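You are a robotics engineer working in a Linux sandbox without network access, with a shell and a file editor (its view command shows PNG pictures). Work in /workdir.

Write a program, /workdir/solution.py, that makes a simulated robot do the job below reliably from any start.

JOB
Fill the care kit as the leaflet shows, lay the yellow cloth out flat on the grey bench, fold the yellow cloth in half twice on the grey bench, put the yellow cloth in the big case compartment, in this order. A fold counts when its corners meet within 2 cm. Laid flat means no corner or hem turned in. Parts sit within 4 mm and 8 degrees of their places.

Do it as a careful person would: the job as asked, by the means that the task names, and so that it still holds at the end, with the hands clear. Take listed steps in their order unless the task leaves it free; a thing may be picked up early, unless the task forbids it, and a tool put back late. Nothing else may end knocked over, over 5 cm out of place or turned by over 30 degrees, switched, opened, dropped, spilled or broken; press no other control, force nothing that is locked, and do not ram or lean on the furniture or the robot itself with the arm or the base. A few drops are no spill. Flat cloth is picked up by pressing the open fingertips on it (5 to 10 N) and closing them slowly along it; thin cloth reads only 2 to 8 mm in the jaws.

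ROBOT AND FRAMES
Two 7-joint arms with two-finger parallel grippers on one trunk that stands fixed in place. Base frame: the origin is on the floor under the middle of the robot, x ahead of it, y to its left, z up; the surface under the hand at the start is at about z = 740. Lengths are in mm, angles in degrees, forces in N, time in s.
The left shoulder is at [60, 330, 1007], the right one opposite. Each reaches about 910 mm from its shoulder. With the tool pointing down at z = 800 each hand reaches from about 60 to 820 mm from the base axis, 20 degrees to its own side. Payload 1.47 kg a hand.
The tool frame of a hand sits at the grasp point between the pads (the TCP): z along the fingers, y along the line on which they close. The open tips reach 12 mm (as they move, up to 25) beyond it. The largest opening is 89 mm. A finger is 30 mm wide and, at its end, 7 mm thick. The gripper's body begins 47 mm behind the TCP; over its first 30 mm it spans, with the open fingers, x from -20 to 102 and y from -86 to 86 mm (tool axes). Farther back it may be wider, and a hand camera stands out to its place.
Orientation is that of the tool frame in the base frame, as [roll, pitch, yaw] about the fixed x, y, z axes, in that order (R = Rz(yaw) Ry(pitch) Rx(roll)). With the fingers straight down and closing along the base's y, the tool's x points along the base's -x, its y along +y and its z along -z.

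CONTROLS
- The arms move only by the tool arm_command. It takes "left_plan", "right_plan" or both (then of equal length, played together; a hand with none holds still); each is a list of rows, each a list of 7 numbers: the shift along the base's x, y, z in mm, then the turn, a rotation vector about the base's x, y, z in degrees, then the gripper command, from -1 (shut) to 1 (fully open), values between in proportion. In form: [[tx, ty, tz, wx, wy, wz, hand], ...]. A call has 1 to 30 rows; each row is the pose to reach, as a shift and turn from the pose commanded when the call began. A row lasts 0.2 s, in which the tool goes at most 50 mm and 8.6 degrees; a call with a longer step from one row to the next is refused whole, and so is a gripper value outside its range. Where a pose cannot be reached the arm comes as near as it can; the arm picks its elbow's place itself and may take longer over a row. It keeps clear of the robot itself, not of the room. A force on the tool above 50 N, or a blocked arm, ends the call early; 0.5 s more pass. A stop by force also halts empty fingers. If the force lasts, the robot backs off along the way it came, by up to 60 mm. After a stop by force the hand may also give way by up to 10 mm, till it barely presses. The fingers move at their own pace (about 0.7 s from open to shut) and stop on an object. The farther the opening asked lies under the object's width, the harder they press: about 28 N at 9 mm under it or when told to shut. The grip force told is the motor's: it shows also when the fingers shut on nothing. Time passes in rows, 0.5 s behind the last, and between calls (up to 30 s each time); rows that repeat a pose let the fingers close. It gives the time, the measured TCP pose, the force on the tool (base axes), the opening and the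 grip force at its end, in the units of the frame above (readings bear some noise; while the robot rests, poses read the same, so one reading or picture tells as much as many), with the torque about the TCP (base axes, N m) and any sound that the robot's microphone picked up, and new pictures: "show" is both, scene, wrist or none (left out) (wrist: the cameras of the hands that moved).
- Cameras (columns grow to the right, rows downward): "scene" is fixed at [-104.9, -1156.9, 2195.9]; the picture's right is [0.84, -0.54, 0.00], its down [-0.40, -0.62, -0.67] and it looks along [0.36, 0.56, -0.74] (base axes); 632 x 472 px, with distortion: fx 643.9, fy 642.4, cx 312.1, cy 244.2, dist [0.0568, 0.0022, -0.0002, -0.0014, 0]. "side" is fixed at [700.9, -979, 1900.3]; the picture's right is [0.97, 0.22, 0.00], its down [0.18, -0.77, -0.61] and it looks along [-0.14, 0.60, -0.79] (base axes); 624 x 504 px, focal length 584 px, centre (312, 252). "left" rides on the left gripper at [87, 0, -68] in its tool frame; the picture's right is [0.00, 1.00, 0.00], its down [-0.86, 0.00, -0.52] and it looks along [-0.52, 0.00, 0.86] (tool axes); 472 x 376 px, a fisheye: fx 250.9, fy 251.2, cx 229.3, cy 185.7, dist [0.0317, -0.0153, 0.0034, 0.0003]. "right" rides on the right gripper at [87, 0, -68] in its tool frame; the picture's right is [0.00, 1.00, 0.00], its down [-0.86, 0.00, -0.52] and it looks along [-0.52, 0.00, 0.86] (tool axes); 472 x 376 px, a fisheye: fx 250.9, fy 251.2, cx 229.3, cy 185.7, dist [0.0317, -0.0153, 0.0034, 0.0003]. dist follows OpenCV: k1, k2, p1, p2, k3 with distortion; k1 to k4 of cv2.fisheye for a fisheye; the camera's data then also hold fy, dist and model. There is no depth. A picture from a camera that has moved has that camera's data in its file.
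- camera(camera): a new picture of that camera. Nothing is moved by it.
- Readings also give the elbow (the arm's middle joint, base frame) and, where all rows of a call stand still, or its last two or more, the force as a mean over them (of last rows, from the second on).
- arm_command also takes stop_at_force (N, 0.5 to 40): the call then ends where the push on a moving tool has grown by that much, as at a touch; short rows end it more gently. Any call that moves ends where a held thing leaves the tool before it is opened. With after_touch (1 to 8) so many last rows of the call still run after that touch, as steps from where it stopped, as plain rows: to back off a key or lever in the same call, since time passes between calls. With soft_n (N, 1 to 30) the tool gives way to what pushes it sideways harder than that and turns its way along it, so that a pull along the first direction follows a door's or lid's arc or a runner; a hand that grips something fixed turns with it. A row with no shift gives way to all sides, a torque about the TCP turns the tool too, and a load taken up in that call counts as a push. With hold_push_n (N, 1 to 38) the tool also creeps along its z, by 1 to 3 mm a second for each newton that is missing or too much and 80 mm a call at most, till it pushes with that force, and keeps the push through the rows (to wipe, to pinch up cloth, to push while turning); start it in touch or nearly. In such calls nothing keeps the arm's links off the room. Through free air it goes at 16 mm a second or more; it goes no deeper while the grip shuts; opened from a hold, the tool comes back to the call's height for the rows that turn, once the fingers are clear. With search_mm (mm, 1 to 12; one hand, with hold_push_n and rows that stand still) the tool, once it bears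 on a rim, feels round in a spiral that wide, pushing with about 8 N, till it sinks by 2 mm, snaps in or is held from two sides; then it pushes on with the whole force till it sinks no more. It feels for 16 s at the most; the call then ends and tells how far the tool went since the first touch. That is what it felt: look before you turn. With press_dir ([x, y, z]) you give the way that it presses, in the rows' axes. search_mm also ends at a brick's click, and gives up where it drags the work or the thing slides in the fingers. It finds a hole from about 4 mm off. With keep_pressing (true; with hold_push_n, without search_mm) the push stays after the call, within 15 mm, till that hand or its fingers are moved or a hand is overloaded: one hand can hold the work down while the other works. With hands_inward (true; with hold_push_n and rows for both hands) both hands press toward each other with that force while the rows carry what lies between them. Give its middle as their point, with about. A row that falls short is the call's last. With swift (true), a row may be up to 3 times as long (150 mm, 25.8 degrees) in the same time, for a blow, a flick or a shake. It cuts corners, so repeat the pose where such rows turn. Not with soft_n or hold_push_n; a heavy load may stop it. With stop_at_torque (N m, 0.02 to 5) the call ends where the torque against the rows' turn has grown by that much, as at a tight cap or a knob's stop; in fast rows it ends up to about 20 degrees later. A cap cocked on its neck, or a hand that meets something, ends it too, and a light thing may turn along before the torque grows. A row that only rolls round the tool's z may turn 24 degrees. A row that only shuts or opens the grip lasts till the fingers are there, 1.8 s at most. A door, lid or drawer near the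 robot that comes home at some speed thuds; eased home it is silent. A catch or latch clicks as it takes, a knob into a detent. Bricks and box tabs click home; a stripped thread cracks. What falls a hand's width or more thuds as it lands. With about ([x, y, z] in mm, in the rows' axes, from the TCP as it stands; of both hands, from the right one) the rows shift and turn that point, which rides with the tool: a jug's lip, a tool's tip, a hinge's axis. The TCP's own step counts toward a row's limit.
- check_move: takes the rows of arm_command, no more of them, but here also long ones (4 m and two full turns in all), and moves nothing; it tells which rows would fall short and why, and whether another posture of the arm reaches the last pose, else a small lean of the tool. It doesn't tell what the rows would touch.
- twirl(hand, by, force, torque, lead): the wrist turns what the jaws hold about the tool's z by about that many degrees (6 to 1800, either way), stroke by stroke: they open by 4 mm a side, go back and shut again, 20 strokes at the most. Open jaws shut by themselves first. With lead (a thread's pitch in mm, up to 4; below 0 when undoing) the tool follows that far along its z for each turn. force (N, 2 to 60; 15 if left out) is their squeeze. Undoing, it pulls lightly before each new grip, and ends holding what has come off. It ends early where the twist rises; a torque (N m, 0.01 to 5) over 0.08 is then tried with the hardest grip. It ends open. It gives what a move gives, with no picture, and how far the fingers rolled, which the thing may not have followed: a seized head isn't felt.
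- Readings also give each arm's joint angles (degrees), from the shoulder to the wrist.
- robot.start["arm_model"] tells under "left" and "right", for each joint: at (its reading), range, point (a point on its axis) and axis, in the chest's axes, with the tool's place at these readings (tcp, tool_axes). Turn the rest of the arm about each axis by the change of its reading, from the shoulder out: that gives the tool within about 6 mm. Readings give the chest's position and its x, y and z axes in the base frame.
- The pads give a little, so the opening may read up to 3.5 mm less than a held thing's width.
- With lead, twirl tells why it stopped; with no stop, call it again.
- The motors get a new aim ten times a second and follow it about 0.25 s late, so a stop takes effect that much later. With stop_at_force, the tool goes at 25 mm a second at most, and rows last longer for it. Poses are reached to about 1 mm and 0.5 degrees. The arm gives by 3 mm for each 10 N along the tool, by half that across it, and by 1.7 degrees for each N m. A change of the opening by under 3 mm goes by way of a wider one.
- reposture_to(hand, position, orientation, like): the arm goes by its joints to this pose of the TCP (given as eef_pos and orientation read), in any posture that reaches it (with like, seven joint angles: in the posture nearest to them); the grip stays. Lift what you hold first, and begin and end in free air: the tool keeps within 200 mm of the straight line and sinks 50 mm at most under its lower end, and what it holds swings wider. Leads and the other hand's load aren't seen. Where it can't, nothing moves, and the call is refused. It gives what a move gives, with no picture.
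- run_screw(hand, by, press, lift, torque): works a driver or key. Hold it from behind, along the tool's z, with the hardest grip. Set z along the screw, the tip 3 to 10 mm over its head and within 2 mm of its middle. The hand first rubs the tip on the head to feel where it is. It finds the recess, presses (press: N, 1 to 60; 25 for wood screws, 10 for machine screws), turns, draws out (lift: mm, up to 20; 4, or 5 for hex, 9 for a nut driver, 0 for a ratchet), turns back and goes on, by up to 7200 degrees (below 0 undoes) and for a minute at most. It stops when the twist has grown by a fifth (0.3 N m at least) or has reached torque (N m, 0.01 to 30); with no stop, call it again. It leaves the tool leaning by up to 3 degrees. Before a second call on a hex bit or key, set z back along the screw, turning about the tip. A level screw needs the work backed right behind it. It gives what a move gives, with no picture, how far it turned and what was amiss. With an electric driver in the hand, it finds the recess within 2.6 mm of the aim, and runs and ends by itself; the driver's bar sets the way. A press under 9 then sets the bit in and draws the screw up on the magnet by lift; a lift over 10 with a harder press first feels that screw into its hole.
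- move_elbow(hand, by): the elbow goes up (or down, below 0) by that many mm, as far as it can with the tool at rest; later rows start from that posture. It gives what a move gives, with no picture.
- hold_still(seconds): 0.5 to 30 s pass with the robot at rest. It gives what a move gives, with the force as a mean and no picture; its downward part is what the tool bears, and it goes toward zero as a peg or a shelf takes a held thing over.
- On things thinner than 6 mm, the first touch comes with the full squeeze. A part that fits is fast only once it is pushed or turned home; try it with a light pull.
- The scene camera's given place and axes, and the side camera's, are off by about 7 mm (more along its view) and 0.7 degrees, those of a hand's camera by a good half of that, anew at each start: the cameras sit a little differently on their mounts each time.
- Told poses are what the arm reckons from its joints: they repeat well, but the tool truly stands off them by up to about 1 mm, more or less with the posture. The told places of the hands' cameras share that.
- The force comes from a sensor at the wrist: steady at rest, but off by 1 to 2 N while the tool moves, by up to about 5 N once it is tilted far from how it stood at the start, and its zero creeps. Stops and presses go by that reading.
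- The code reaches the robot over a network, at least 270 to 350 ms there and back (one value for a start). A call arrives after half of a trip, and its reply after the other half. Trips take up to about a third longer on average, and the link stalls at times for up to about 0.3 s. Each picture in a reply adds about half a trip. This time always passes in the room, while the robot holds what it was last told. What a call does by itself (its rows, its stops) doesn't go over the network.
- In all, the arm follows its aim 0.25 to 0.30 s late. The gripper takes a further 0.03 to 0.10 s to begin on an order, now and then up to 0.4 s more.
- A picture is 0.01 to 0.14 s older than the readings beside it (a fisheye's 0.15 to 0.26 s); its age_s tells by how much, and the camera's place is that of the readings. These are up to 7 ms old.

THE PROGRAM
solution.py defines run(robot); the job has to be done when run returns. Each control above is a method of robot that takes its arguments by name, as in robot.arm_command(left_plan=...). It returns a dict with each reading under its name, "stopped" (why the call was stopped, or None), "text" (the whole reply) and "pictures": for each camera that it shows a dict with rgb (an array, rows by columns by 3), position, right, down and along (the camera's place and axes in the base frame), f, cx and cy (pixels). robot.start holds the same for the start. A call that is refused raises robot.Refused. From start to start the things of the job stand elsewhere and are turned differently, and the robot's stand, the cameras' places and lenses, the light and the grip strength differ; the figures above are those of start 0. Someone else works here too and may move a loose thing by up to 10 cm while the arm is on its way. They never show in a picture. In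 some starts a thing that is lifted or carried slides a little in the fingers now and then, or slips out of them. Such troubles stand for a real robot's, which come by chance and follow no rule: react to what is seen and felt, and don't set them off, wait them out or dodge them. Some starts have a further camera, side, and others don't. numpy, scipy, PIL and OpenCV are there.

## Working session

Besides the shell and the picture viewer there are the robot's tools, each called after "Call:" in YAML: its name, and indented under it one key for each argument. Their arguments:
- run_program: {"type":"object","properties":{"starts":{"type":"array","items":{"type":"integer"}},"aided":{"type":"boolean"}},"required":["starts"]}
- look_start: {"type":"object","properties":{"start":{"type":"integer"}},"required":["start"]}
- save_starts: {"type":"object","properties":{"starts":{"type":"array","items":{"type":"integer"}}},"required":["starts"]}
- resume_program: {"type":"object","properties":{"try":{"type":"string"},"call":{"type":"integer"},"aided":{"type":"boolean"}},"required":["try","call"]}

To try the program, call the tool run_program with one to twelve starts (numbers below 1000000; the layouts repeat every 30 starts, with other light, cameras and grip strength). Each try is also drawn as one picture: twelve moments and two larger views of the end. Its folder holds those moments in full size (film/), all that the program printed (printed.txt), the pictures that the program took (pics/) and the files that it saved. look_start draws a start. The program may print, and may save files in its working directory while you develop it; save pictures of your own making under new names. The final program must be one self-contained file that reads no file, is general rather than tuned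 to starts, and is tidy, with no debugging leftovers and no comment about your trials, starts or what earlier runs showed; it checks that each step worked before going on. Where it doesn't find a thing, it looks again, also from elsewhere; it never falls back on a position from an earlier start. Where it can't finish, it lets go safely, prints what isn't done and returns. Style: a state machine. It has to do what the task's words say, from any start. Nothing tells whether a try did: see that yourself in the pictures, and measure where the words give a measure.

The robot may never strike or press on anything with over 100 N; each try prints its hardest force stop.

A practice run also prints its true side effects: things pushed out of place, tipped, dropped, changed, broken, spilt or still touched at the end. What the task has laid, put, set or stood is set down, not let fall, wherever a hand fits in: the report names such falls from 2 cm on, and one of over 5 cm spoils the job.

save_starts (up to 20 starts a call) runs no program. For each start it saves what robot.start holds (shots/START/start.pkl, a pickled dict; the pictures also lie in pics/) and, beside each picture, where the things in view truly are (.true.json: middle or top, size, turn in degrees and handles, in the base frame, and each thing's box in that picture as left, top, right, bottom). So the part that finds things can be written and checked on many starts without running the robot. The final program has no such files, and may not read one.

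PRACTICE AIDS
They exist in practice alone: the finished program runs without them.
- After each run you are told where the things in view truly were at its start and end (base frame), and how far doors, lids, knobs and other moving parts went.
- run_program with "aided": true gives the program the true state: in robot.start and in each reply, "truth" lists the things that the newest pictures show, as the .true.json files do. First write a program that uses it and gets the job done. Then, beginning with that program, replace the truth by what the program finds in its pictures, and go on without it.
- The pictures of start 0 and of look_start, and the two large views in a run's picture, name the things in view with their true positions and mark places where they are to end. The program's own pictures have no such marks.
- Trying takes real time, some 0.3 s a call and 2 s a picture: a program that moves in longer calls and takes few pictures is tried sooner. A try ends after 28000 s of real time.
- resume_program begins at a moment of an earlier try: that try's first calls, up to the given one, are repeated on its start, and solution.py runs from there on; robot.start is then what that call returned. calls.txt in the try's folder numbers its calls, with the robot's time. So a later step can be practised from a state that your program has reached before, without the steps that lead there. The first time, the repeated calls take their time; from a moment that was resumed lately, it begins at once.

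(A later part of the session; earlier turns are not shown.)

View /workdir/v/a.png

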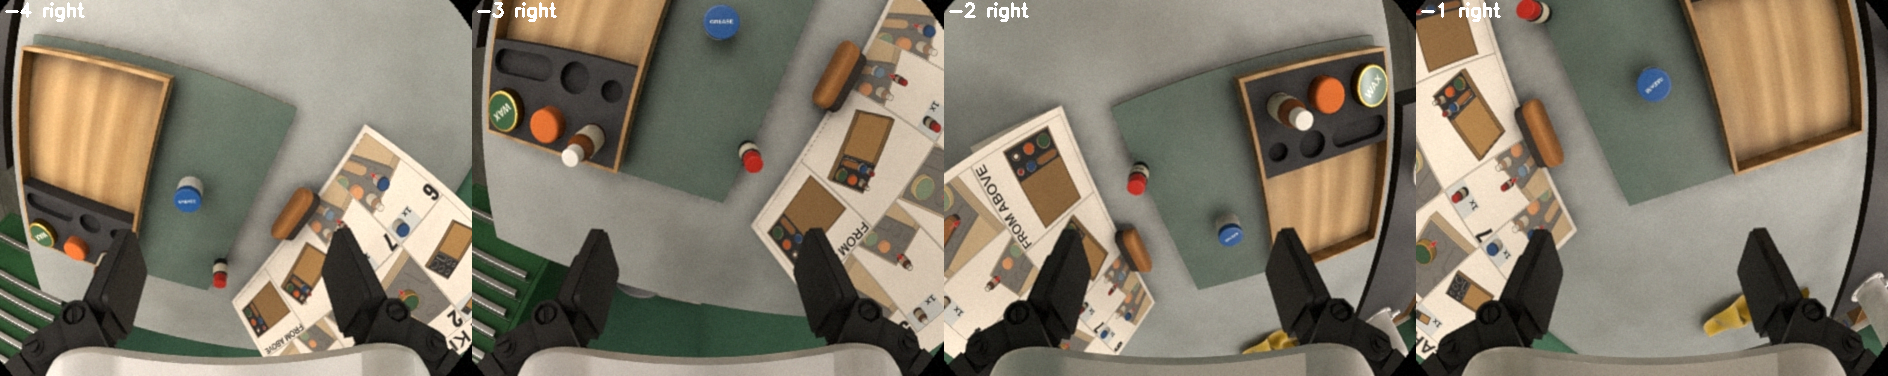

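```bash
cd /workdir; wc -l src/*.py; cat src/a_geometry.py src/b_motion.py
```

```text
   116 src/a_geometry.py
   185 src/b_motion.py
   205 src/c_vision.py
   290 src/d_things.py
   135 src/e_grips.py
   211 src/f_cloth.py
    93 src/g_worker.py
   302 src/h_kit.py
   551 src/i_cloth.py
    16 src/z_run.py
  2104 total
from collections import Counter
from contextlib import suppress
from copy import copy
from dataclasses import dataclass
from itertools import permutations, product

import cv2
import numpy as np
from scipy import ndimage, optimize
from scipy.spatial.transform import Rotation

# Lengths are in mm, angles in degrees, forces in N; places are in the base frame.
BENCH_Z = 740.0
HANDS = ("left", "right")
UP = np.array([0.0, 0.0, 1.0])
FULLY_OPEN = 88.8
HOVER_Z = BENCH_Z + 140


class Trouble(Exception):
    """A step did not work; the machine recovers and looks anew."""


# ------------------------------------------------------------------ geometry

def vec(*parts):
    return np.hstack(parts).astype(float)


def norm(v):
    return np.linalg.norm(v, axis=-1)


def unit(v):
    v = np.asarray(v, float)
    return v / np.maximum(norm(v), 1e-9)[..., None]


def turn(rotation_vector):
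    return Rotation.from_rotvec(rotation_vector, degrees=True).as_matrix()


def turn_vector(matrix):
    return Rotation.from_matrix(matrix).as_rotvec(degrees=True)


def swing(a, b):
    """The shortest turn that takes direction a to direction b."""
    axis = np.cross(a, b)
    return turn(unit(axis) * np.degrees(np.arctan2(norm(axis), np.dot(a, b))))


def angle_between(a, b):
    return np.degrees(np.arccos(np.clip(np.sum(unit(a) * unit(b), axis=-1), -1, 1)))


def bearing(v):
    return np.degrees(np.arctan2(v[1], v[0]))


def toward(angle):
    return np.array([np.cos(np.radians(angle)), np.sin(np.radians(angle))])


def wrap(angle, period=360.0):
    return (angle + period / 2) % period - period / 2


def down(yaw, lean=(0.0, 0.0)):
    """Tool axes with the fingers down. The camera rides on the side opposite to the yaw's
    direction; the fingertips are swung along the level vector lean by its length in degrees."""
    return turn([lean[1], -lean[0], 0]) @ turn([0, 0, yaw]) @ np.diag([-1.0, 1.0, -1.0])


def yaw_and_lean(axes):
    lean = swing(-UP, axes[:, 2])
    about = turn_vector(lean)
    return bearing(-(lean.T @ axes)[:, 0]), np.array([-about[1], about[0]])


class Pose:
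    """A place with axes; pose(points) takes a thing's own points to the frame in which it stands."""

    def __init__(self, place=(0, 0, 0), axes=np.eye(3)):
        self.place, self.axes = np.array(place, float), np.array(axes, float)

    def __call__(self, points):
        return np.asarray(points, float) @ self.axes.T + self.place

    def __matmul__(self, other):
        return Pose(self(other.place), self.axes @ other.axes)

    def __iter__(self):
        return iter((self.place, self.axes))

    def own(self, points):
        return (np.asarray(points, float) - self.place) @ self.axes

    def inverse(self):
        return Pose(self.own([0, 0, 0]), self.axes.T)

    def raised(self, by):
        return Pose(self.place + by * UP, self.axes)

    def moved(self, change):
        """Shifted by change[:3] and turned about its place by the rotation vector change[3:]."""
        return Pose(self.place + change[:3], turn(change[3:]) @ self.axes)


def level_pose(x, y, z, yaw):
    return Pose([x, y, z], turn([0, 0, yaw]))


def tip_reach(opening):
    """How far the fingertips stand out beyond the TCP."""
    return float(np.interp(opening, [0, 15, 30, 50, 70, 89], [25.0, 25.5, 25.1, 23.2, 19.1, 12.5]))


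# ---------------------------------------------------------------------- arms

class ArmModel:
    """Kinematics of one arm, to tell beforehand what it can reach."""

    def __init__(self, start, hand):
        model = start["arm_model"][hand]
        chest, axes = np.array(start["chest position"]), np.array(start["chest axes"]).T
        self.at = np.array(model["at"])
        self.low, self.high = np.array(model["range"]).T
        self.points = chest + np.array(model["point"]) @ axes.T
        self.axes = np.array(model["axis"]) @ axes.T
        self.tcp = chest + axes @ model["tcp"]
        self.tool = axes @ np.array(model["tool_axes"]).T
        self.shoulder = self.points[0]
        self.side = 1.0 if hand == "left" else -1.0

    def forward(self, joints):
        """The TCP, the tool's axes, and each joint's point and axis."""
        total, shift, points, axes = np.eye(3), np.zeros(3), [], []
        for point, axis, own in zip(self.points, self.axes, turn(self.axes * (joints - self.at)[:, None])):
            points.append(total @ point + shift)
            axes.append(total @ axis)
            total = total @ own
            shift = points[-1] - total @ point
        return total @ self.tcp + shift, total @ self.tool, np.array(points), np.array(axes)

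    def solve(self, place, tool, joints, margin=4.0):
        """Joint angles near the given ones for a pose, with the elbow kept up; None if out of reach."""
        joints = np.array(joints, float)
        for _ in range(40):
            tcp, now, points, axes = self.forward(joints)
            miss = vec((place - tcp) / 5, turn_vector(tool @ now.T))
            if norm(miss) < 0.2:
                return joints
            jacobian = np.vstack([np.cross(axes, tcp - points).T * np.radians(1) / 5, axes.T])
            inverse = jacobian.T @ np.linalg.inv(jacobian @ jacobian.T + 0.02 * np.eye(6))
            step = inverse @ miss
            joints = np.clip(joints + step * min(1.0, 20 / np.abs(step).max()), self.low + margin, self.high - margin)
        return None

    def heading(self, place):
        return bearing(place[:2] - self.shoulder[:2])

    def twist(self, place, tool):
        """How far the last joint is wound at a pose; it cannot pass from 360 on to 0."""
        return (yaw_and_lean(tool)[0] - self.heading(place - 247 * tool[:, 2])) % 360

    def posture(self, place, tool):
        """The elbow-up posture for a pose, or None."""
        seed = [-self.side * self.heading(place - 247 * tool[:, 2]), 10, 0, 100, 0, 70,
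                self.side * np.clip(self.twist(place, tool) - 180, -165, 165)]
        return self.solve(place, tool, seed)

    def links(self, place, tool):
        """Points along the arm from its elbow to its wrist, at a pose; None if that is out of reach."""
        joints = self.posture(place, tool)
        if joints is None or joints[5] < 20:
            return None
        elbow, forearm, wrist = self.forward(joints)[2][3:6]
        return np.vstack([np.linspace(elbow, forearm, 8), np.linspace(forearm, wrist, 4)])


class Arms:
    """Moves the hands through absolute poses and keeps the newest readings."""

    def __init__(self, robot):
        self.robot = robot
        self.readings = robot.start
        self.model = {hand: ArmModel(robot.start, hand) for hand in HANDS}
        self.asked = {hand: FULLY_OPEN if self.opening(hand) > 85 else 0.0 for hand in HANDS}

    def place(self, hand):
        return np.array(self.readings[hand + "_eef_pos"], float)

    def tool(self, hand):
        return Rotation.from_euler("xyz", self.readings[hand + "_orientation"], degrees=True).as_matrix()

    def pose(self, hand):
        return Pose(self.place(hand), self.tool(hand))

    def opening(self, hand):
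        return self.readings[hand + "_width"]

    def force(self, hand):
        return np.array(self.readings[hand + "_force"], float)

    def joints(self, hand):
        return np.array(self.readings[hand + "_joint angles"], float)

    def call(self, control, **arguments):
        try:
            reply = getattr(self.robot, control)(**arguments)
        except self.robot.Refused as refusal:
            raise Trouble(f"{control} was refused: {refusal}")
        if "left_eef_pos" in reply:
            self.readings = reply
        return reply

    def grip_value(self, hand):
        return float(np.clip(2 * self.asked[hand] / FULLY_OPEN - 1, -1, 1))

    def present_pose(self, hand):
        """Place, yaw and lean, the yaw counted as the last joint is wound."""
        model, place, tool = self.model[hand], self.place(hand), self.tool(hand)
        yaw, lean = yaw_and_lean(tool)
        wound = model.heading(place - 247 * tool[:, 2]) + 180 + model.side * self.joints(hand)[6]
        return vec(place, wound + wrap(yaw - wound), lean)

    def wound_pose(self, hand, place, tool, before):
        """The same for a pose to come: the yaw is wound so that the last joint stays in its range."""
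        if tool is None:
            return vec(place, before[3:])
        yaw, lean = yaw_and_lean(tool)
        heading = self.model[hand].heading(np.asarray(place) - 247 * tool[:, 2])
        near = before[3] + wrap(yaw - before[3])
        return vec(place, near if -12 < near - heading < 372 else heading + (yaw - heading) % 360, lean)

    def move(self, step=45.0, wait=0, turn_step=8.0, **options):
        """Takes left and/or right through lists of (place, tool axes or None), leg by leg together.
        Returns why it stopped early, or None."""
        legs = {hand: options.pop(hand) for hand in HANDS if hand in options}
        poses = {hand: [self.present_pose(hand)] for hand in legs}
        for leg in zip(*legs.values()):
            ends = {hand: self.wound_pose(hand, *goal, poses[hand][-1]) for hand, goal in zip(legs, leg)}
            changes = [ends[hand] - poses[hand][-1] for hand in legs]
            count = int(np.ceil(max(max(norm(c[:3]) / step, (abs(c[3]) + norm(c[4:])) / turn_step, 1) for c in changes)))
            for hand in legs:
                poses[hand] += list(np.linspace(poses[hand][-1], ends[hand], count + 1)[1:])
        todo = {hand: poses[hand][1:] + poses[hand][-1:] * wait for hand in legs}
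        while any(todo.values()):
            plans = {hand: self.rows_for(hand, todo[hand][:30]) for hand in legs}
            count = min(len(rows) for rows in plans.values())
            reply = self.call("arm_command", **{hand + "_plan": plans[hand][:count] for hand in legs}, **options)
            if reply["stopped"]:
                return reply["stopped"]
            for hand in legs:
                if norm(self.place(hand) - todo[hand][count - 1][:3]) > 12 or f"{hand} hand out of reach" in reply["text"]:
                    return f"the {hand} hand fell short"
                todo[hand] = todo[hand][count:]
        return None

    def rows_for(self, hand, poses):
        place, tool, yaw = self.place(hand), self.tool(hand), self.present_pose(hand)[3]
        rows = []
        for pose in poses:
            if abs(pose[3] - yaw) > 165:
                break
            rows.append([*map(float, pose[:3] - place), *map(float, turn_vector(down(pose[3], pose[4:]) @ tool.T)),
                         self.grip_value(hand)])
        return rows

    def go(self, **legs_and_options):
        """Like move, for ways that have to be gone to their end."""
        stopped = self.move(**legs_and_options)
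        if stopped:
            raise Trouble(stopped)

    def set_fingers(self, openings, steps=1, lead_in=0, **options):
        """Brings the fingers of some hands to these openings in some even steps, with the arms at rest."""
        plans = {}
        for hand, opening in openings.items():
            first = self.asked[hand] if self.asked[hand] > self.opening(hand) - 2 else self.opening(hand)
            plans[hand + "_plan"] = [[0] * 6 + [self.grip_value(hand)]] * lead_in
            for self.asked[hand] in np.linspace(first, opening, steps + 1)[1:]:
                plans[hand + "_plan"].append([0] * 6 + [self.grip_value(hand)])
            plans[hand + "_plan"].append([0] * 6 + [self.grip_value(hand)])
        return self.call("arm_command", **plans, **options)

    def reposture(self, hand, place, tool):
        """Brings an arm into its elbow-up posture; both ends have to lie in free air."""
        like = self.model[hand].posture(place, tool)
        if like is None:
            raise Trouble(f"the {hand} arm has no posture for {np.round(place)}")
        self.call("reposture_to", hand=hand, position=list(map(float, place)), like=list(map(float, like)),
                  orientation=list(map(float, Rotation.from_matrix(tool).as_euler("xyz", degrees=True))))

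    def settle(self, hand):
        """Repostures an arm whose shoulder has drifted far round, as it soon runs into a joint's end then."""
        like = self.model[hand].posture(*self.pose(hand))
        if like is not None and abs(like - self.joints(hand))[:3].max() > 45:
            with suppress(Trouble):
                self.reposture(hand, *self.pose(hand))
```

```bash
cd /workdir; cat src/i_cloth.py
```

```text
# ------------------------------------------------------ ways of handling cloth

SIDE_OF = {"left": 1, "right": -1}
AHEAD, LEFTWARD = vec(1, 0), vec(0, 1)
PINCH = 40.0


def overhead(x, y):
    return eye((x, y - 45, BENCH_Z), 270, 430, 20)


def abreast(middle, half, across, yaws, lean=(0.0, 0.0)):
    """The poses of two shut hands whose fingertips lie to both sides of a middle, on a line with that bearing."""
    return {hand: behind_tips(Pose(vec(middle) + vec(toward(across), 0) * half * side, down(yaws[hand], lean)))
            for hand, side in SIDE_OF.items()}


def wheeled(poses, middle, yaws):
    """The way on which two shut hands come abreast round a new middle and to these yaws, keeping their distance."""
    left, right = (poses[hand]([0, 0, tip_reach(0)]) for hand in HANDS)
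    before = {hand: yaw_and_lean(poses[hand].axes)[0] for hand in HANDS}
    across = bearing(left - right)
    return [abreast((left + right) / 2 * (1 - f) + f * vec(middle), norm(left - right) / 2, across + f * wrap(90 - across),
                    {hand: before[hand] + f * wrap(yaws[hand] - before[hand]) for hand in HANDS}) for f in np.linspace(0, 1, 5)]


def legs(way):
    return {hand: [poses[hand] for poses in way] for hand in way[0]}


class ClothWorker(KitStates):
    """The ways of seeing, pressing, pinching and carrying the cloth that its states share."""

    def __init__(self, robot):
        super().__init__(robot)
        self.cloth = self.rooms = self.front = self.brink = self.zone = self.plan = self.goal = self.open_end = None
        self.folds, self.sights, self.tried = 0, [], []
        self.was_flat = self.stowed = False
        self.relays = self.sweeps = self.scrapes = 0

    def outline(self, view, z):
        on_bench = lambda place: self.front - 80 < place[0] < self.front + 850 and self.brink - 1350 < place[1] < self.brink + 80
        view.hide(self.leaflet(Leaflet.CORNERS))
        self.hide_parts(view, self.case)
        return Outline(view, z, on_bench)

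    def see_cloth(self, place):
        """Measures the cloth from two places over it; None if it is not near that place."""
        self.arms.asked["left"], cloth, z = FULLY_OPEN, None, BENCH_Z + (2, 4, 7)[self.folds]
        for _ in range(3):
            y = place[1]
            x = next((x for x in np.arange(max(place[0] + 60, 450), 430, -20) if self.reaches("left", overhead(x, y))), 450)
            poses = sorted([overhead(x, y), overhead(x - 150, y)], key=lambda pose: norm(pose.place - self.arms.place("left")))
            outlines = [self.outline(view, z) for view in self.look("left", poses)]
            if len(outlines) < 2 or not all(outline.area for outline in outlines):
                break
            cloth = Cloth(*outlines)
            if norm(cloth.middle - place) < (90 if cloth.whole else 15):
                break
            place = cloth.middle
        for hand in HANDS:
            self.arms.settle(hand)
        return cloth

    def reaches(self, hand, pose):
        return 22 < self.arms.model[hand].twist(*pose) < 338 and self.rooms[hand].reaches(pose)

    def fits(self, hand, tips, opening):
        """Whether a hand can come down with its fingertips to that pose."""
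        room, pose = self.rooms[hand], behind_tips(tips, opening)
        clear = room.snug.clearance(pose(hand_points(opening)[1])).min() > 8
        return clear and self.reaches(hand, pose) and self.reaches(hand, pose.raised(80))

    def ways_onto(self, hand, place, direction, opening, turns=(0, 180, -12, 12, 168, 192)):
        """The fingertip poses, the best first, in which a hand can stand astride a line through that place."""
        spots = [Pose(vec(place, BENCH_Z), down(bearing(direction) + more)) for more in turns]
        return [spot for spot in spots if self.fits(hand, spot, opening)]

    def way_in(self, spots, opening):
        """How two hands come over their spots: they turn their wrists while they are far apart."""
        x, y, _ = np.mean([spot.place for spot in spots.values()], 0)
        wide = {hand: Pose([min(x, 520), y + 175 * SIDE_OF[hand], BENCH_Z + 170], spots[hand].axes) for hand in HANDS}
        return wide, {hand: behind_tips(spots[hand], opening).raised(80) for hand in HANDS}

    def fit_together(self, spots, opening):
        wide, over = self.way_in(spots, opening)
        way = [[Pose(wide[hand].place * (1 - f) + over[hand].place * f, over[hand].axes) for hand in HANDS] for f in (0.5, 0.75, 1)]
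        return (all(self.reaches(hand, wide[hand]) for hand in HANDS) and
                all(gap_between(left, opening, right, opening) > 12 for left, right in way))

    def can_go(self, way):
        """Whether two shut hands can go a way together without meeting or winding a wrist right round."""
        for hand, poses in legs(way).items():
            twists = [self.arms.model[hand].twist(*pose) for pose in poses]
            if abs(np.diff(twists)).max() > 180 or not all(self.reaches(hand, pose) for pose in poses):
                return False
        return all(gap_between(poses["left"], 0, poses["right"], 0) > 8 for poses in way)

    def come_down(self, spots, opening, check=False):
        """Sets the fingertips of one hand or both just over their spots. With check, it first makes sure
        from close by that the cloth lies as it was seen."""
        arms = self.arms
        for hand in spots:
            arms.asked[hand] = opening
        if len(spots) == 2:
            wide, over = self.way_in(spots, opening)
            arms.go(**{hand: [(wide[hand].place, None), wide[hand], over[hand]] for hand in HANDS})
        else:
            for hand, spot in spots.items():
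                self.travel(hand, behind_tips(spot, opening).raised(80))
        if check:
            view = self.view("left")
            view.hide(arms.pose("right")(np.vstack(hand_points(opening))))
            if self.cloth.strays_from(self.outline(view, self.cloth.z)) > 5:
                raise Trouble("the cloth is no longer where it was seen")
        arms.go(**{hand: [behind_tips(spot, opening).raised(25)] for hand, spot in spots.items()})
        arms.go(**{hand: [behind_tips(spot, opening).raised(3)] for hand, spot in spots.items()}, step=11)

    def lift(self, hands, by):
        self.arms.move(**{hand: [self.arms.pose(hand).raised(by)] for hand in hands}, step=12)

    def holds_cloth(self, hand):
        return self.arms.asked[hand] == 0 and self.arms.opening(hand) > 0.9

    def pinch(self, spots, force, check=False):
        """Picks the cloth up at these spots."""
        self.come_down(spots, PINCH, check)
        self.press(spots, force, 0)
        self.lift(spots, 22)
        empty = [hand for hand in spots if not self.holds_cloth(hand)]
        if empty:
            self.tried += [spots[hand].place[:2] for hand in empty]
            self.arms.go(**{hand: [self.arms.pose(hand).raised(-14)] for hand in spots}, step=12)
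            self.unpinch(list(spots))
            raise Trouble(f"the {empty[0]} hand did not get hold of the cloth")

    def unpinch(self, hands, shift=(0.0, 0.0)):
        """Opens the fingers on the bench, which spreads what they held."""
        self.press(hands, 4, 50, {hand: vec(shift) for hand in hands})
        self.lift(hands, 40)

    def slide(self, place, yaw, opening, shift, spin):
        """Pushes the folded cloth along under the left hand's fingertips."""
        self.come_down({"left": Pose(vec(place, self.cloth.z - 3), down(yaw))}, opening, check=True)
        self.press(["left"], 4, opening, {"left": shift}, spin, pace=15)
        self.lift(["left"], 45)

    def lead(self, *stations, **options):
        """Takes the left hand's shut fingertips through stations: a place and a lean toward the right."""
        self.arms.go(left=[behind_tips(Pose(station[:3], down(180, -LEFTWARD * station[3]))) for station in stations], **options)

    def move_upper_finger(self, openings):
        """Takes the leaning left hand through these openings while its lower fingertip stays where it is."""
        arms, tool, first, rows = self.arms, self.arms.tool("left"), self.arms.opening("left"), []
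        for arms.asked["left"] in openings:
            wider, longer = arms.asked["left"] - first, tip_reach(arms.asked["left"]) - tip_reach(first)
            rows.append([*map(float, tool @ [0, np.sign(tool[2, 1]) * wider / 2, -longer]), 0, 0, 0, arms.grip_value("left")])
        arms.call("arm_command", left_plan=rows)

    def let_slip(self, *shifts):
        """Opens the leaning left hand and draws it out from under the cloth's end."""
        self.arms.set_fingers({"left": self.arms.opening("left") + 7})
        self.move_upper_finger([*np.linspace(self.arms.asked["left"], 36, 5)[1:], 36])
        self.arms.go(left=[(self.arms.place("left") + shift, None) for shift in shifts], step=10)

    def scoop(self, x):
        """Takes the end of the cloth that hangs over the bench's left edge between the fingers; returns the
        fingertips' station."""
        arms, tool = self.arms, down(180, -LEFTWARD * 55)

        def lower_tip_at(out, up):
            return behind_tips(Pose(vec(x, self.brink + out, BENCH_Z + up) + tool[:, 1] * np.sign(tool[2, 1]) * 40, tool), 80)

        arms.asked["left"] = 80.0
        arms.go(left=[lower_tip_at(64, 130)])
        arms.settle("left")
        arms.go(left=[lower_tip_at(64, -20)])
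        for out in (5.5, 8.5, 11.5):
            arms.go(left=[lower_tip_at(60, -43), lower_tip_at(out + 12, -43)], step=14)
            if not arms.move(left=[lower_tip_at(out, -43), lower_tip_at(out, 0)], step=5, stop_at_force=8):
                break
        else:
            raise Trouble("the lower finger does not get past the bench's edge")
        self.move_upper_finger([70, 60, 50, 40, 30, 20, 10, 0, 0, 0, 0])
        if not self.holds_cloth("left"):
            raise Trouble("the fingers did not close on the cloth's end")
        return vec(arms.pose("left")([0, 0, tip_reach(0)]), 55)

    def clear_case(self):
        """Takes the right hand out of the way of a left hand that comes over the case."""
        self.arms.go(right=[(vec(self.arms.place("right")[:2], 1000), None), (vec(330, self.case.place[1] - 310, 1000), None)])

    def clear_bench(self):
        """Takes the left hand out of the way of a right hand that works over the case and beside it."""
        self.travel("left", Pose(vec(400, self.zone[1] + 320, 1000), down(200)))

    def rest_right_hand(self, y=40):
        place = self.arms.place("right")
        rest = vec(400, self.board.place[1] + y, 1000)
        if norm(place - rest) > 10:
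            self.arms.go(right=[(vec(place[0], place[1] - 60, max(place[2], BENCH_Z + 150)), None), (rest, None)])


# ----------------------------------------------------------- states: the cloth

class ClothStates(ClothWorker):
    """Each state does one step and returns the next state; judge_cloth checks what came of it."""

    def measure_bench(self):
        """Learns from the case how the left camera sits, finds the bench's front and left edges,
        and chooses where the cloth is to be laid out."""
        self.arms.asked["left"] = FULLY_OPEN
        self.clear_case()
        self.rooms = {hand: self.room(hand) for hand in HANDS}
        sights = [eye(self.case([0, y, 0]), yaw, height, slant) for y, yaw, height, slant in
                  ((20, 270, 230, 45), (60, 230, 300, 40), (60, 255, 200, 52), (110, 250, 280, 50), (150, 225, 220, 55))]
        views = self.look("left", [sight for sight in sights if self.reaches("left", sight)][:3])
        for view in views:
            self.hide_parts(view, self.case)
        if not views or fit_to_edges(Case(), self.case, views, near(self.case, 0.5, 0.05), (10, 5, 3, 2), remount=True)[1] < 0.5:
            raise Trouble("the left camera does not see the case")
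        place = vec(420, self.case.place[1] + 690)
        for _ in range(3):
            view, = self.look("left", [overhead(*place)])
            to_front, to_brink = bench_end(view, place + [30, -50], -AHEAD), bench_end(view, place - [0, 100], LEFTWARD)
            if to_front and to_brink and 200 < to_brink < 280:
                self.front, self.brink = place[0] + 30 - to_front, place[1] - 100 + to_brink
                self.zone = self.choose_zone()
                return self.find_cloth
            place[1] += to_brink - 240 if to_brink else 150
        raise Trouble("the bench's edges are not in sight")

    def choose_zone(self):
        """The place for the middle of the laid cloth: beside the board, with its corners in reach of both hands."""
        for y, x in product(self.board.place[1] + [420, 400, 380], np.arange(np.clip(self.front + 246, 466, 526), self.front + 165, -8)):
            if self.fits("right", Pose([x + 154, y - 145, BENCH_Z], down(135)), 50):
                break
        return vec(x, y)

    def find_cloth(self):
        for y in (self.zone[1] + 130, self.brink - 150, self.zone[1] - 200, self.zone[1] - 450):
            self.rest_right_hand(min(40, y - self.board.place[1] - 330))
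            self.cloth = self.see_cloth(vec(520, y))
            if self.cloth:
                return self.choose_step
        raise Trouble("the cloth is not in sight")

    def judge_cloth(self):
        """Looks at the cloth where the last step should have left it."""
        self.rest_right_hand()
        self.cloth = self.see_cloth(self.goal)
        return self.choose_step if self.cloth else self.find_cloth

    def choose_step(self):
        """Goes on if the cloth's outline shows that the steps so far have worked, else back to laying it out."""
        cloth = self.cloth
        unseen = 25 * (cloth.points[:, 1].max() > self.brink - 5)
        if cloth.middle[1] < self.board.place[1] + 230:
            return self.check_case if self.folds == 2 else self.retrieve_cloth
        if self.folds == 2 and cloth.measures(SIDE / 2, SIDE / 2, unseen):
            return self.turn_packet
        if self.folds and cloth.measures(SIDE, SIDE / 2, unseen):
            self.folds = 1
            return self.slide_strip
        self.folds, self.was_flat = 0, cloth.lies_flat()
        return self.choose_flattening

    def choose_flattening(self):
        """Sees to the corners of a cloth that lies nearly flat, smooths it while that helps, or lays it out anew."""
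        cloth = self.cloth
        turned_in = cloth.is_taut(20) and cloth.clips.max() > TURNED_IN
        if (turned_in and not self.sweeps) or (self.was_flat and cloth.is_curled() and self.sweeps < 3):
            return self.sweep_corner
        if turned_in and self.scrapes < 5:
            return self.scrape_corner
        if self.was_flat or (cloth.is_taut() and self.relays > 5):
            return self.fold_once
        self.sights.append(cloth)
        gains = len(self.sights) < 3 or cloth.cover > self.sights[-3].cover + 0.02 or (len(self.sights) < 5 and cloth.cover > 0.93)
        if cloth.is_spread() and gains and sum(sight.is_taut() for sight in self.sights) < 2:
< truncated lines 283-307 >
...          if self.fit_together(spots, PINCH) and self.can_go(way):
                return spots, way, yaws, 1 if ends["right"][1] else -1
        return None

    def plan_fetch(self, tip, aim):
        """Where the left hand can pinch a tip, and the shift that brings that to an aim."""
        shift = vec(max(aim[0], self.front + 50), aim[1]) - tip.place[:2]
        shift = unit(shift) * min(norm(shift), 330)
        for way in (way for hem in np.argsort(tip.runs) for way in self.ways_onto("left", *tip.pinch_place(hem), PINCH)):
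            if norm(shift) > 60 and all(self.reaches("left", way.moved(vec(f * shift, 35, 0, 0, 0))) for f in (0.5, 1)):
                return way, shift, tip.outward
        return None

    def gather_cloth(self):
        """With no corners to take, has some outer part of the cloth drawn out."""
        for direction in map(toward, self.random.uniform(0, 360, 20)):
            place = self.cloth.points[np.argmax(self.cloth.points @ direction)]
            self.plan = self.plan_fetch(Tip(place, -np.array([direction] * 2), np.zeros(1), 0, 0), self.zone + 150 * direction)
            if self.plan:
                return self.fetch_corner
        raise Trouble("no part of the cloth can be taken")

    def fetch_corner(self):
        """Draws a corner along the bench with the left hand, to where it can be taken for laying out."""
        spot, shift, outward = self.plan
        self.pinch({"left": spot}, 7)
        self.arms.go(left=[(vec(spot.place[:2] + shift, BENCH_Z + z), None) for z in (35, 29)], step=25)
        self.unpinch(["left"], 15 * outward)
        self.goal, self.sights, self.tried = self.cloth.middle + shift / 2, [], []
        return self.judge_cloth

    def lay_out(self):
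        """Takes two corners, pulls the hem between them straight, lets the cloth hang below it and draws it out
        over the bench, with the same side up as before."""
        arms, (spots, way, yaws, lead), (x, y) = self.arms, self.plan, self.zone
        self.tried += [spot.place[:2] for spot in spots.values()]
        self.pinch(spots, 7)
        arms.go(**legs(way), step=30, wait=1)
        arms.move(**legs([abreast(vec(430, y + 30, BENCH_Z + 110), 200, 90, yaws)]), step=5, stop_at_force=1.5)
        half = (arms.place("left")[1] - arms.place("right")[1]) / 2 - 3
        y, end = y + max(half - 140, 0), max(x + 95 * lead, 450 + 105 * lead, self.front + 95)
        lean = 35 * AHEAD * (lead < 0)
        for share in (1, 0.85, 0.7, 0.55):
            stations = [abreast(vec(end - lead * share * back, y, BENCH_Z + up), half, 90, yaws, lean * (back > 0))
                        for back, up in ((320, 315), (310, 285), (255, 240), (0, 32), (0, 4))]
            if all(self.rooms[hand].reaches(stations[0][hand]) for hand in HANDS):
                break
        arms.go(**legs([abreast(vec(400, y, BENCH_Z + 330), half, 90, yaws), stations[0]]), step=35, wait=3)
        arms.go(**legs(stations[1:4]), step=28, wait=1)
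        arms.go(**legs(stations[4:]), step=7)
        self.unpinch(HANDS, 40 * lead * AHEAD)
        self.goal, self.sights, self.sweeps = vec(end - 95 * lead, y), [], 0
        self.tried = [arms.place(hand)[:2] for hand in HANDS]
        return self.judge_cloth

    def smooth_cloth(self):
        """Strokes the two corners that lie most too close together out to where a flat cloth has them."""
        corners = self.cloth.outermost()
        middle = corners.mean(0)
        first = bearing(sum(toward(bearing(corner - middle) - 90 * k) for k, corner in enumerate(corners)))
        first += np.clip(wrap(45 - first, 90), -3, 3)
        outwards = np.array([toward(first + 90 * k) for k in range(4)])
        aims = middle + np.clip(self.zone - middle, -10, 10) + outwards * (SIDE + 6) / np.sqrt(2)
        lacks = {(a, b): (norm(aims[a] - aims[b]) - norm(corners[a] - corners[b])) * self.random.uniform(0.7, 1)
                 for a, b in permutations(range(4), 2) if unit(corners[a] - corners[b])[1] > 0.4}
        for pair in sorted(lacks, key=lacks.get, reverse=True):
            ways = [self.ways_onto(hand, corners[k] - 25 * outwards[k], -outwards[k], 24, (0, 180, -25, 25)) for hand, k in zip(HANDS, pair)]
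            for spots in (dict(zip(HANDS, both)) for both in product(*ways)):
                if self.fit_together(spots, 50):
                    self.come_down(spots, 24)
                    self.press(HANDS, 3, 50, {hand: aims[k] - corners[k] for hand, k in zip(HANDS, pair)})
                    self.lift(HANDS, 40)
                    self.goal = middle
                    return self.judge_cloth
        return self.choose_corners

    def sweep_corner(self):
        """Passes the fingertips outward just above a corner, which lays it down if it is turned up or over."""
        corner, outward, short = self.cloth.worst_corner()
        self.sweeps += 1
        ways = [(hand, way) for hand in HANDS for way in self.ways_onto(hand, corner + 20 * outward, left_of(outward), 0, (0, 180, 90, 270))]
        for hand, way in ways[:1]:
            if hand == "right":
                self.clear_bench()
            stations = [behind_tips(Pose(vec(corner - back * outward, BENCH_Z + up), way.axes))
                        for back, up in ((2 * short + 34, 16), (2 * short + 16, 3.5), (-22, 3.5), (-30, 45))]
            self.arms.asked[hand] = 0.0
            self.travel(hand, stations[0].raised(40))
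            self.arms.go(**{hand: stations}, step=8)
        self.goal = self.cloth.middle
        return self.judge_cloth

    def scrape_corner(self):
        """Draws a corner that is turned under over the bench's left edge, which catches it and turns it out."""
        corner, outward, short = self.cloth.worst_corner()
        self.scrapes += 1
        for spot in self.ways_onto("left", corner - (2 * short + 45) * outward, left_of(outward), PINCH, (0, 180, -20, 20, 160, 200)):
            axes = turn(UP * (90 - bearing(outward))) @ spot.axes
            way = [behind_tips(Pose([self.fold_x() + 90, self.brink + out, BENCH_Z + up], axes))
                   for out, up in ((-60, short + 75), (30, short + 60), (30, 6), (-70 - short, 6))]
            if all(self.reaches("left", pose) for pose in way):
                self.pinch({"left": spot}, 7)
                self.arms.go(left=[behind_tips(spot).raised(short + 75), *way[:2]], step=30)
                self.arms.go(left=way[2:], step=7)
                self.unpinch(["left"])
                self.goal, self.sights, self.tried = vec(self.zone[0], self.brink - 230), [], []
                return self.judge_cloth
        return self.choose_corners

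    def fold_x(self):
        return max(self.front + 98, 350)

    def fold_once(self):
        """Lifts the cloth by its middle line, so that its halves hang together, and lays them down."""
        arms, (middle, across, length, _) = self.arms, self.cloth.frame(LEFTWARD)
        yaws = {"left": 270, "right": 90}
        spots = {hand: Pose(vec(middle + side * across * (length / 2 - 18), BENCH_Z), down(yaws[hand] + bearing(across) - 90))
                 for hand, side in SIDE_OF.items()}
        if not all(self.fits(hand, spots[hand], PINCH) for hand in HANDS):
            return self.choose_corners
        self.pinch(spots, 5, check=True)
        x, y, top = self.fold_x() + 75, self.zone[1], BENCH_Z + 137
        arms.go(**{hand: [(vec(arms.place(hand)[:2], top + 45), None)] for hand in HANDS}, step=25)
        arms.go(**legs(wheeled({hand: arms.pose(hand) for hand in HANDS}, vec(x - 177, y, top + 20), yaws)), step=30, wait=3)
        stations = ((-177, top + 8, 0), (-162, top - 12, 0), (-50, BENCH_Z + 25, 20), (0, BENCH_Z + 5.5, 25))
        arms.go(**legs([abreast((x + ahead, y, z), length / 2 - 18, 90, yaws, -AHEAD * lean) for ahead, z, lean in stations]), step=18, wait=1)
        arms.set_fingers({hand: 16 for hand in HANDS})
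        arms.go(**{hand: [arms.pose(hand) @ Pose([0, 0, -40])] for hand in HANDS}, step=12)
        self.goal, self.folds = vec(x - 75, y), 1
        return self.judge_cloth

    def slide_strip(self):
        """Slides the once folded cloth till one end hangs over the bench's left edge."""
        middle, along, length, _ = self.cloth.frame(self.cloth.long_way(LEFTWARD))
        end, aim, askew = middle + along * (SIDE - length / 2), vec(self.fold_x(), self.brink + 29), wrap(90 - bearing(along))
        if (abs(aim - end) < [15, 8]).all() and abs(askew) < 4:
            return self.fold_again
        self.slide(end - 52 * along, 270 - askew, 80, aim - 52 * LEFTWARD - end + 52 * along, askew)
        self.goal = aim - [0, SIDE / 2]
        return self.judge_cloth

    def fold_again(self):
        """Takes the overhanging end and brings it over, in an arc, on to the other end."""
        middle, along, length, _ = self.cloth.frame(LEFTWARD)
        end, other_end = middle + along * (SIDE - length / 2), middle - along * length / 2
        first = self.scoop(end[0] - along[0] * (end[1] - self.brink) - 5)
        last = vec(other_end + along * (end[1] - first[1] + 20) - [10, 0], BENCH_Z + 12, -38)
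        arc = np.radians(np.linspace(15, 180, 12))
        stations = first + np.outer((1 - np.cos(arc)) / 2, last - first) + np.outer(np.sin(arc), [0, 0, 115, 0])
        stations[:, 3] = np.interp(arc, [0, np.pi], [first[3], last[3]])
        self.lead(*stations[:6], step=22)
        self.lead(*stations[6:], step=15, wait=1)
        self.let_slip([0, -35, 8], [0, -45, 60])
        self.goal, self.folds, self.open_end = other_end + along * SIDE / 4, 2, -along
        return self.judge_cloth

    def turn_packet(self):
        """Turns the twice folded cloth on the bench till the end with its four hems hangs over the edge."""
        middle, self.open_end, length, _ = self.cloth.frame(self.open_end)
        middle = middle + self.open_end * (SIDE / 2 - length) / 2
        aim, spin = vec(self.fold_x(), self.brink + 32 - SIDE / 4), wrap(-bearing(self.open_end)) + 90
        if (abs(aim - middle) < [20, 7]).all() and abs(spin) < 8:
            return self.carry_packet
        self.slide(middle, 270 - spin, 70, aim - middle, spin)
        self.goal, self.open_end = aim, LEFTWARD
        return self.judge_cloth

    def carry_packet(self):
        """Takes the folded cloth by its hems, lets it hang into the big compartment and lays it down there."""
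        middle = self.cloth.frame(LEFTWARD)[0]
        if not self.refit_case(self.view_case(90)):
            self.zone = None
            return self.find_case
        self.clear_case()
        aside = min(18, 450 - middle[0])
        x, y, z, lean = self.scoop(middle[0] + aside)
        self.lead((x, y - 14, z + 60, lean), (x, y - 64, z + 160, lean), step=20, wait=2)
        stations = [vec(self.case([aside, y, z]), lean) for y, z, lean in
                    ((240, 148, 55), (-10, 143, 55), (-24, 115, 55), (-12, 90, 55), (81, 18, 42), (107, -4, 32), (109, -12, 28))]
        self.lead(*stations[:2], step=35, wait=4)
        self.lead(*stations[2:], step=12, wait=1)
        self.let_slip([0, 22, 22], [0, 35, 80])
        return self.check_case

    def check_case(self):
        """Looks whether the cloth lies folded in the big compartment."""
        self.clear_bench()
        self.arms.asked["right"] = FULLY_OPEN
        views = self.look("right", [eye(self.case([x, 63, -20]), 150, 270, 20) for x in (-50, 40)])
        outlines = [self.outline(view, BENCH_Z + 24) for view in views]
        if len(outlines) < 2 or not all(outline.area for outline in outlines):
            return self.find_cloth
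        self.cloth = Cloth(*outlines)
        spread = self.case.own(np.insert(self.cloth.points, 2, 0, axis=1))[:, :2] - Case.COMPARTMENT
        self.stowed = abs(spread).max() < 110 and self.cloth.measures(SIDE / 2, SIDE / 2, 15)
        return None if self.stowed else self.retrieve_cloth

    def retrieve_cloth(self):
        """Brings a cloth that lies badly in the case, or on the board, back to the free bench."""
        middle, ground = self.cloth.middle, self.rooms["right"].ground
        around = ground.widened(34)
        self.clear_bench()
        for share, point, yaw in product((0, 0.35, 0.7), self.cloth.points[::150], (180, 135, 90)):
            place = vec(middle + share * (point - middle), 0)
            spot = Pose(place + UP * (4 - ground.clearance(place)), down(yaw))
            if around.clearance(spot.place) > 2 and self.fits("right", spot, PINCH):
                self.pinch({"right": spot}, 7)
                self.folds, self.sights, self.goal = 0, [], self.zone - [0, 60]
                self.arms.go(right=[(vec(place[:2], BENCH_Z + 300), None), (vec(450, self.zone[1] + 20, BENCH_Z + 260), None),
                                    (vec(450, self.zone[1] + 50, BENCH_Z + 32), None)], step=25)
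                self.unpinch(["right"])
                return self.judge_cloth
        raise Trouble("the cloth cannot be taken from where it lies")

    def recover(self):
        """Lays down what is still held, brings the hands clear and looks anew."""
        if self.zone is None:
            return self.recover_kit()
        arms = self.arms
        if arms.place("left")[2] < BENCH_Z + 60 and arms.place("left")[1] > self.brink - 20 and arms.tool("left")[1, 2] < -0.5:
            arms.set_fingers({"left": 80})
            arms.move(left=[(arms.place("left") + away, None) for away in ([0, 0, -20], [0, 70, -20], [0, 70, 100])], step=20)
        holding = [hand for hand in HANDS if self.holds_cloth(hand)]
        if holding:
            places = {hand: vec(arms.place(hand)[:2], max(arms.place(hand)[2], BENCH_Z + 220)) for hand in holding}
            arms.move(**{hand: [(places[hand], None)] for hand in holding}, step=25)
            if len(holding) == 1:
                arms.settle(*holding)
            shift = self.zone + [50, 0] - np.mean(list(places.values()), 0)[:2]
            arms.go(**{hand: [Pose(vec(places[hand][:2] + share * shift, z), down(arms.present_pose(hand)[3]))
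                              for share, z in ((0.8, BENCH_Z + 200), (1, BENCH_Z + 30))] for hand in holding}, step=25)
            self.unpinch(holding)
        arms.move(**{hand: [(vec(arms.place(hand)[:2], max(arms.place(hand)[2], BENCH_Z + 140)), None)] for hand in HANDS})
        return self.find_cloth

    def finish(self):
        """Lets go safely of whatever is still held, and tells what is left undone."""
        if not self.stowed:
            with suppress(Trouble):
                self.recover()
        steps = {f"seating the {part.name}": part in self.seated for part in PARTS}
        steps.update({"laying the cloth out flat": self.was_flat, "folding the cloth twice": self.folds == 2,
                      "putting the cloth in the big compartment": self.stowed})
        undone = [step for step, done in steps.items() if not done]
        print("Not done: " + ", ".join(undone) + "." if undone else "The job is done.")
```

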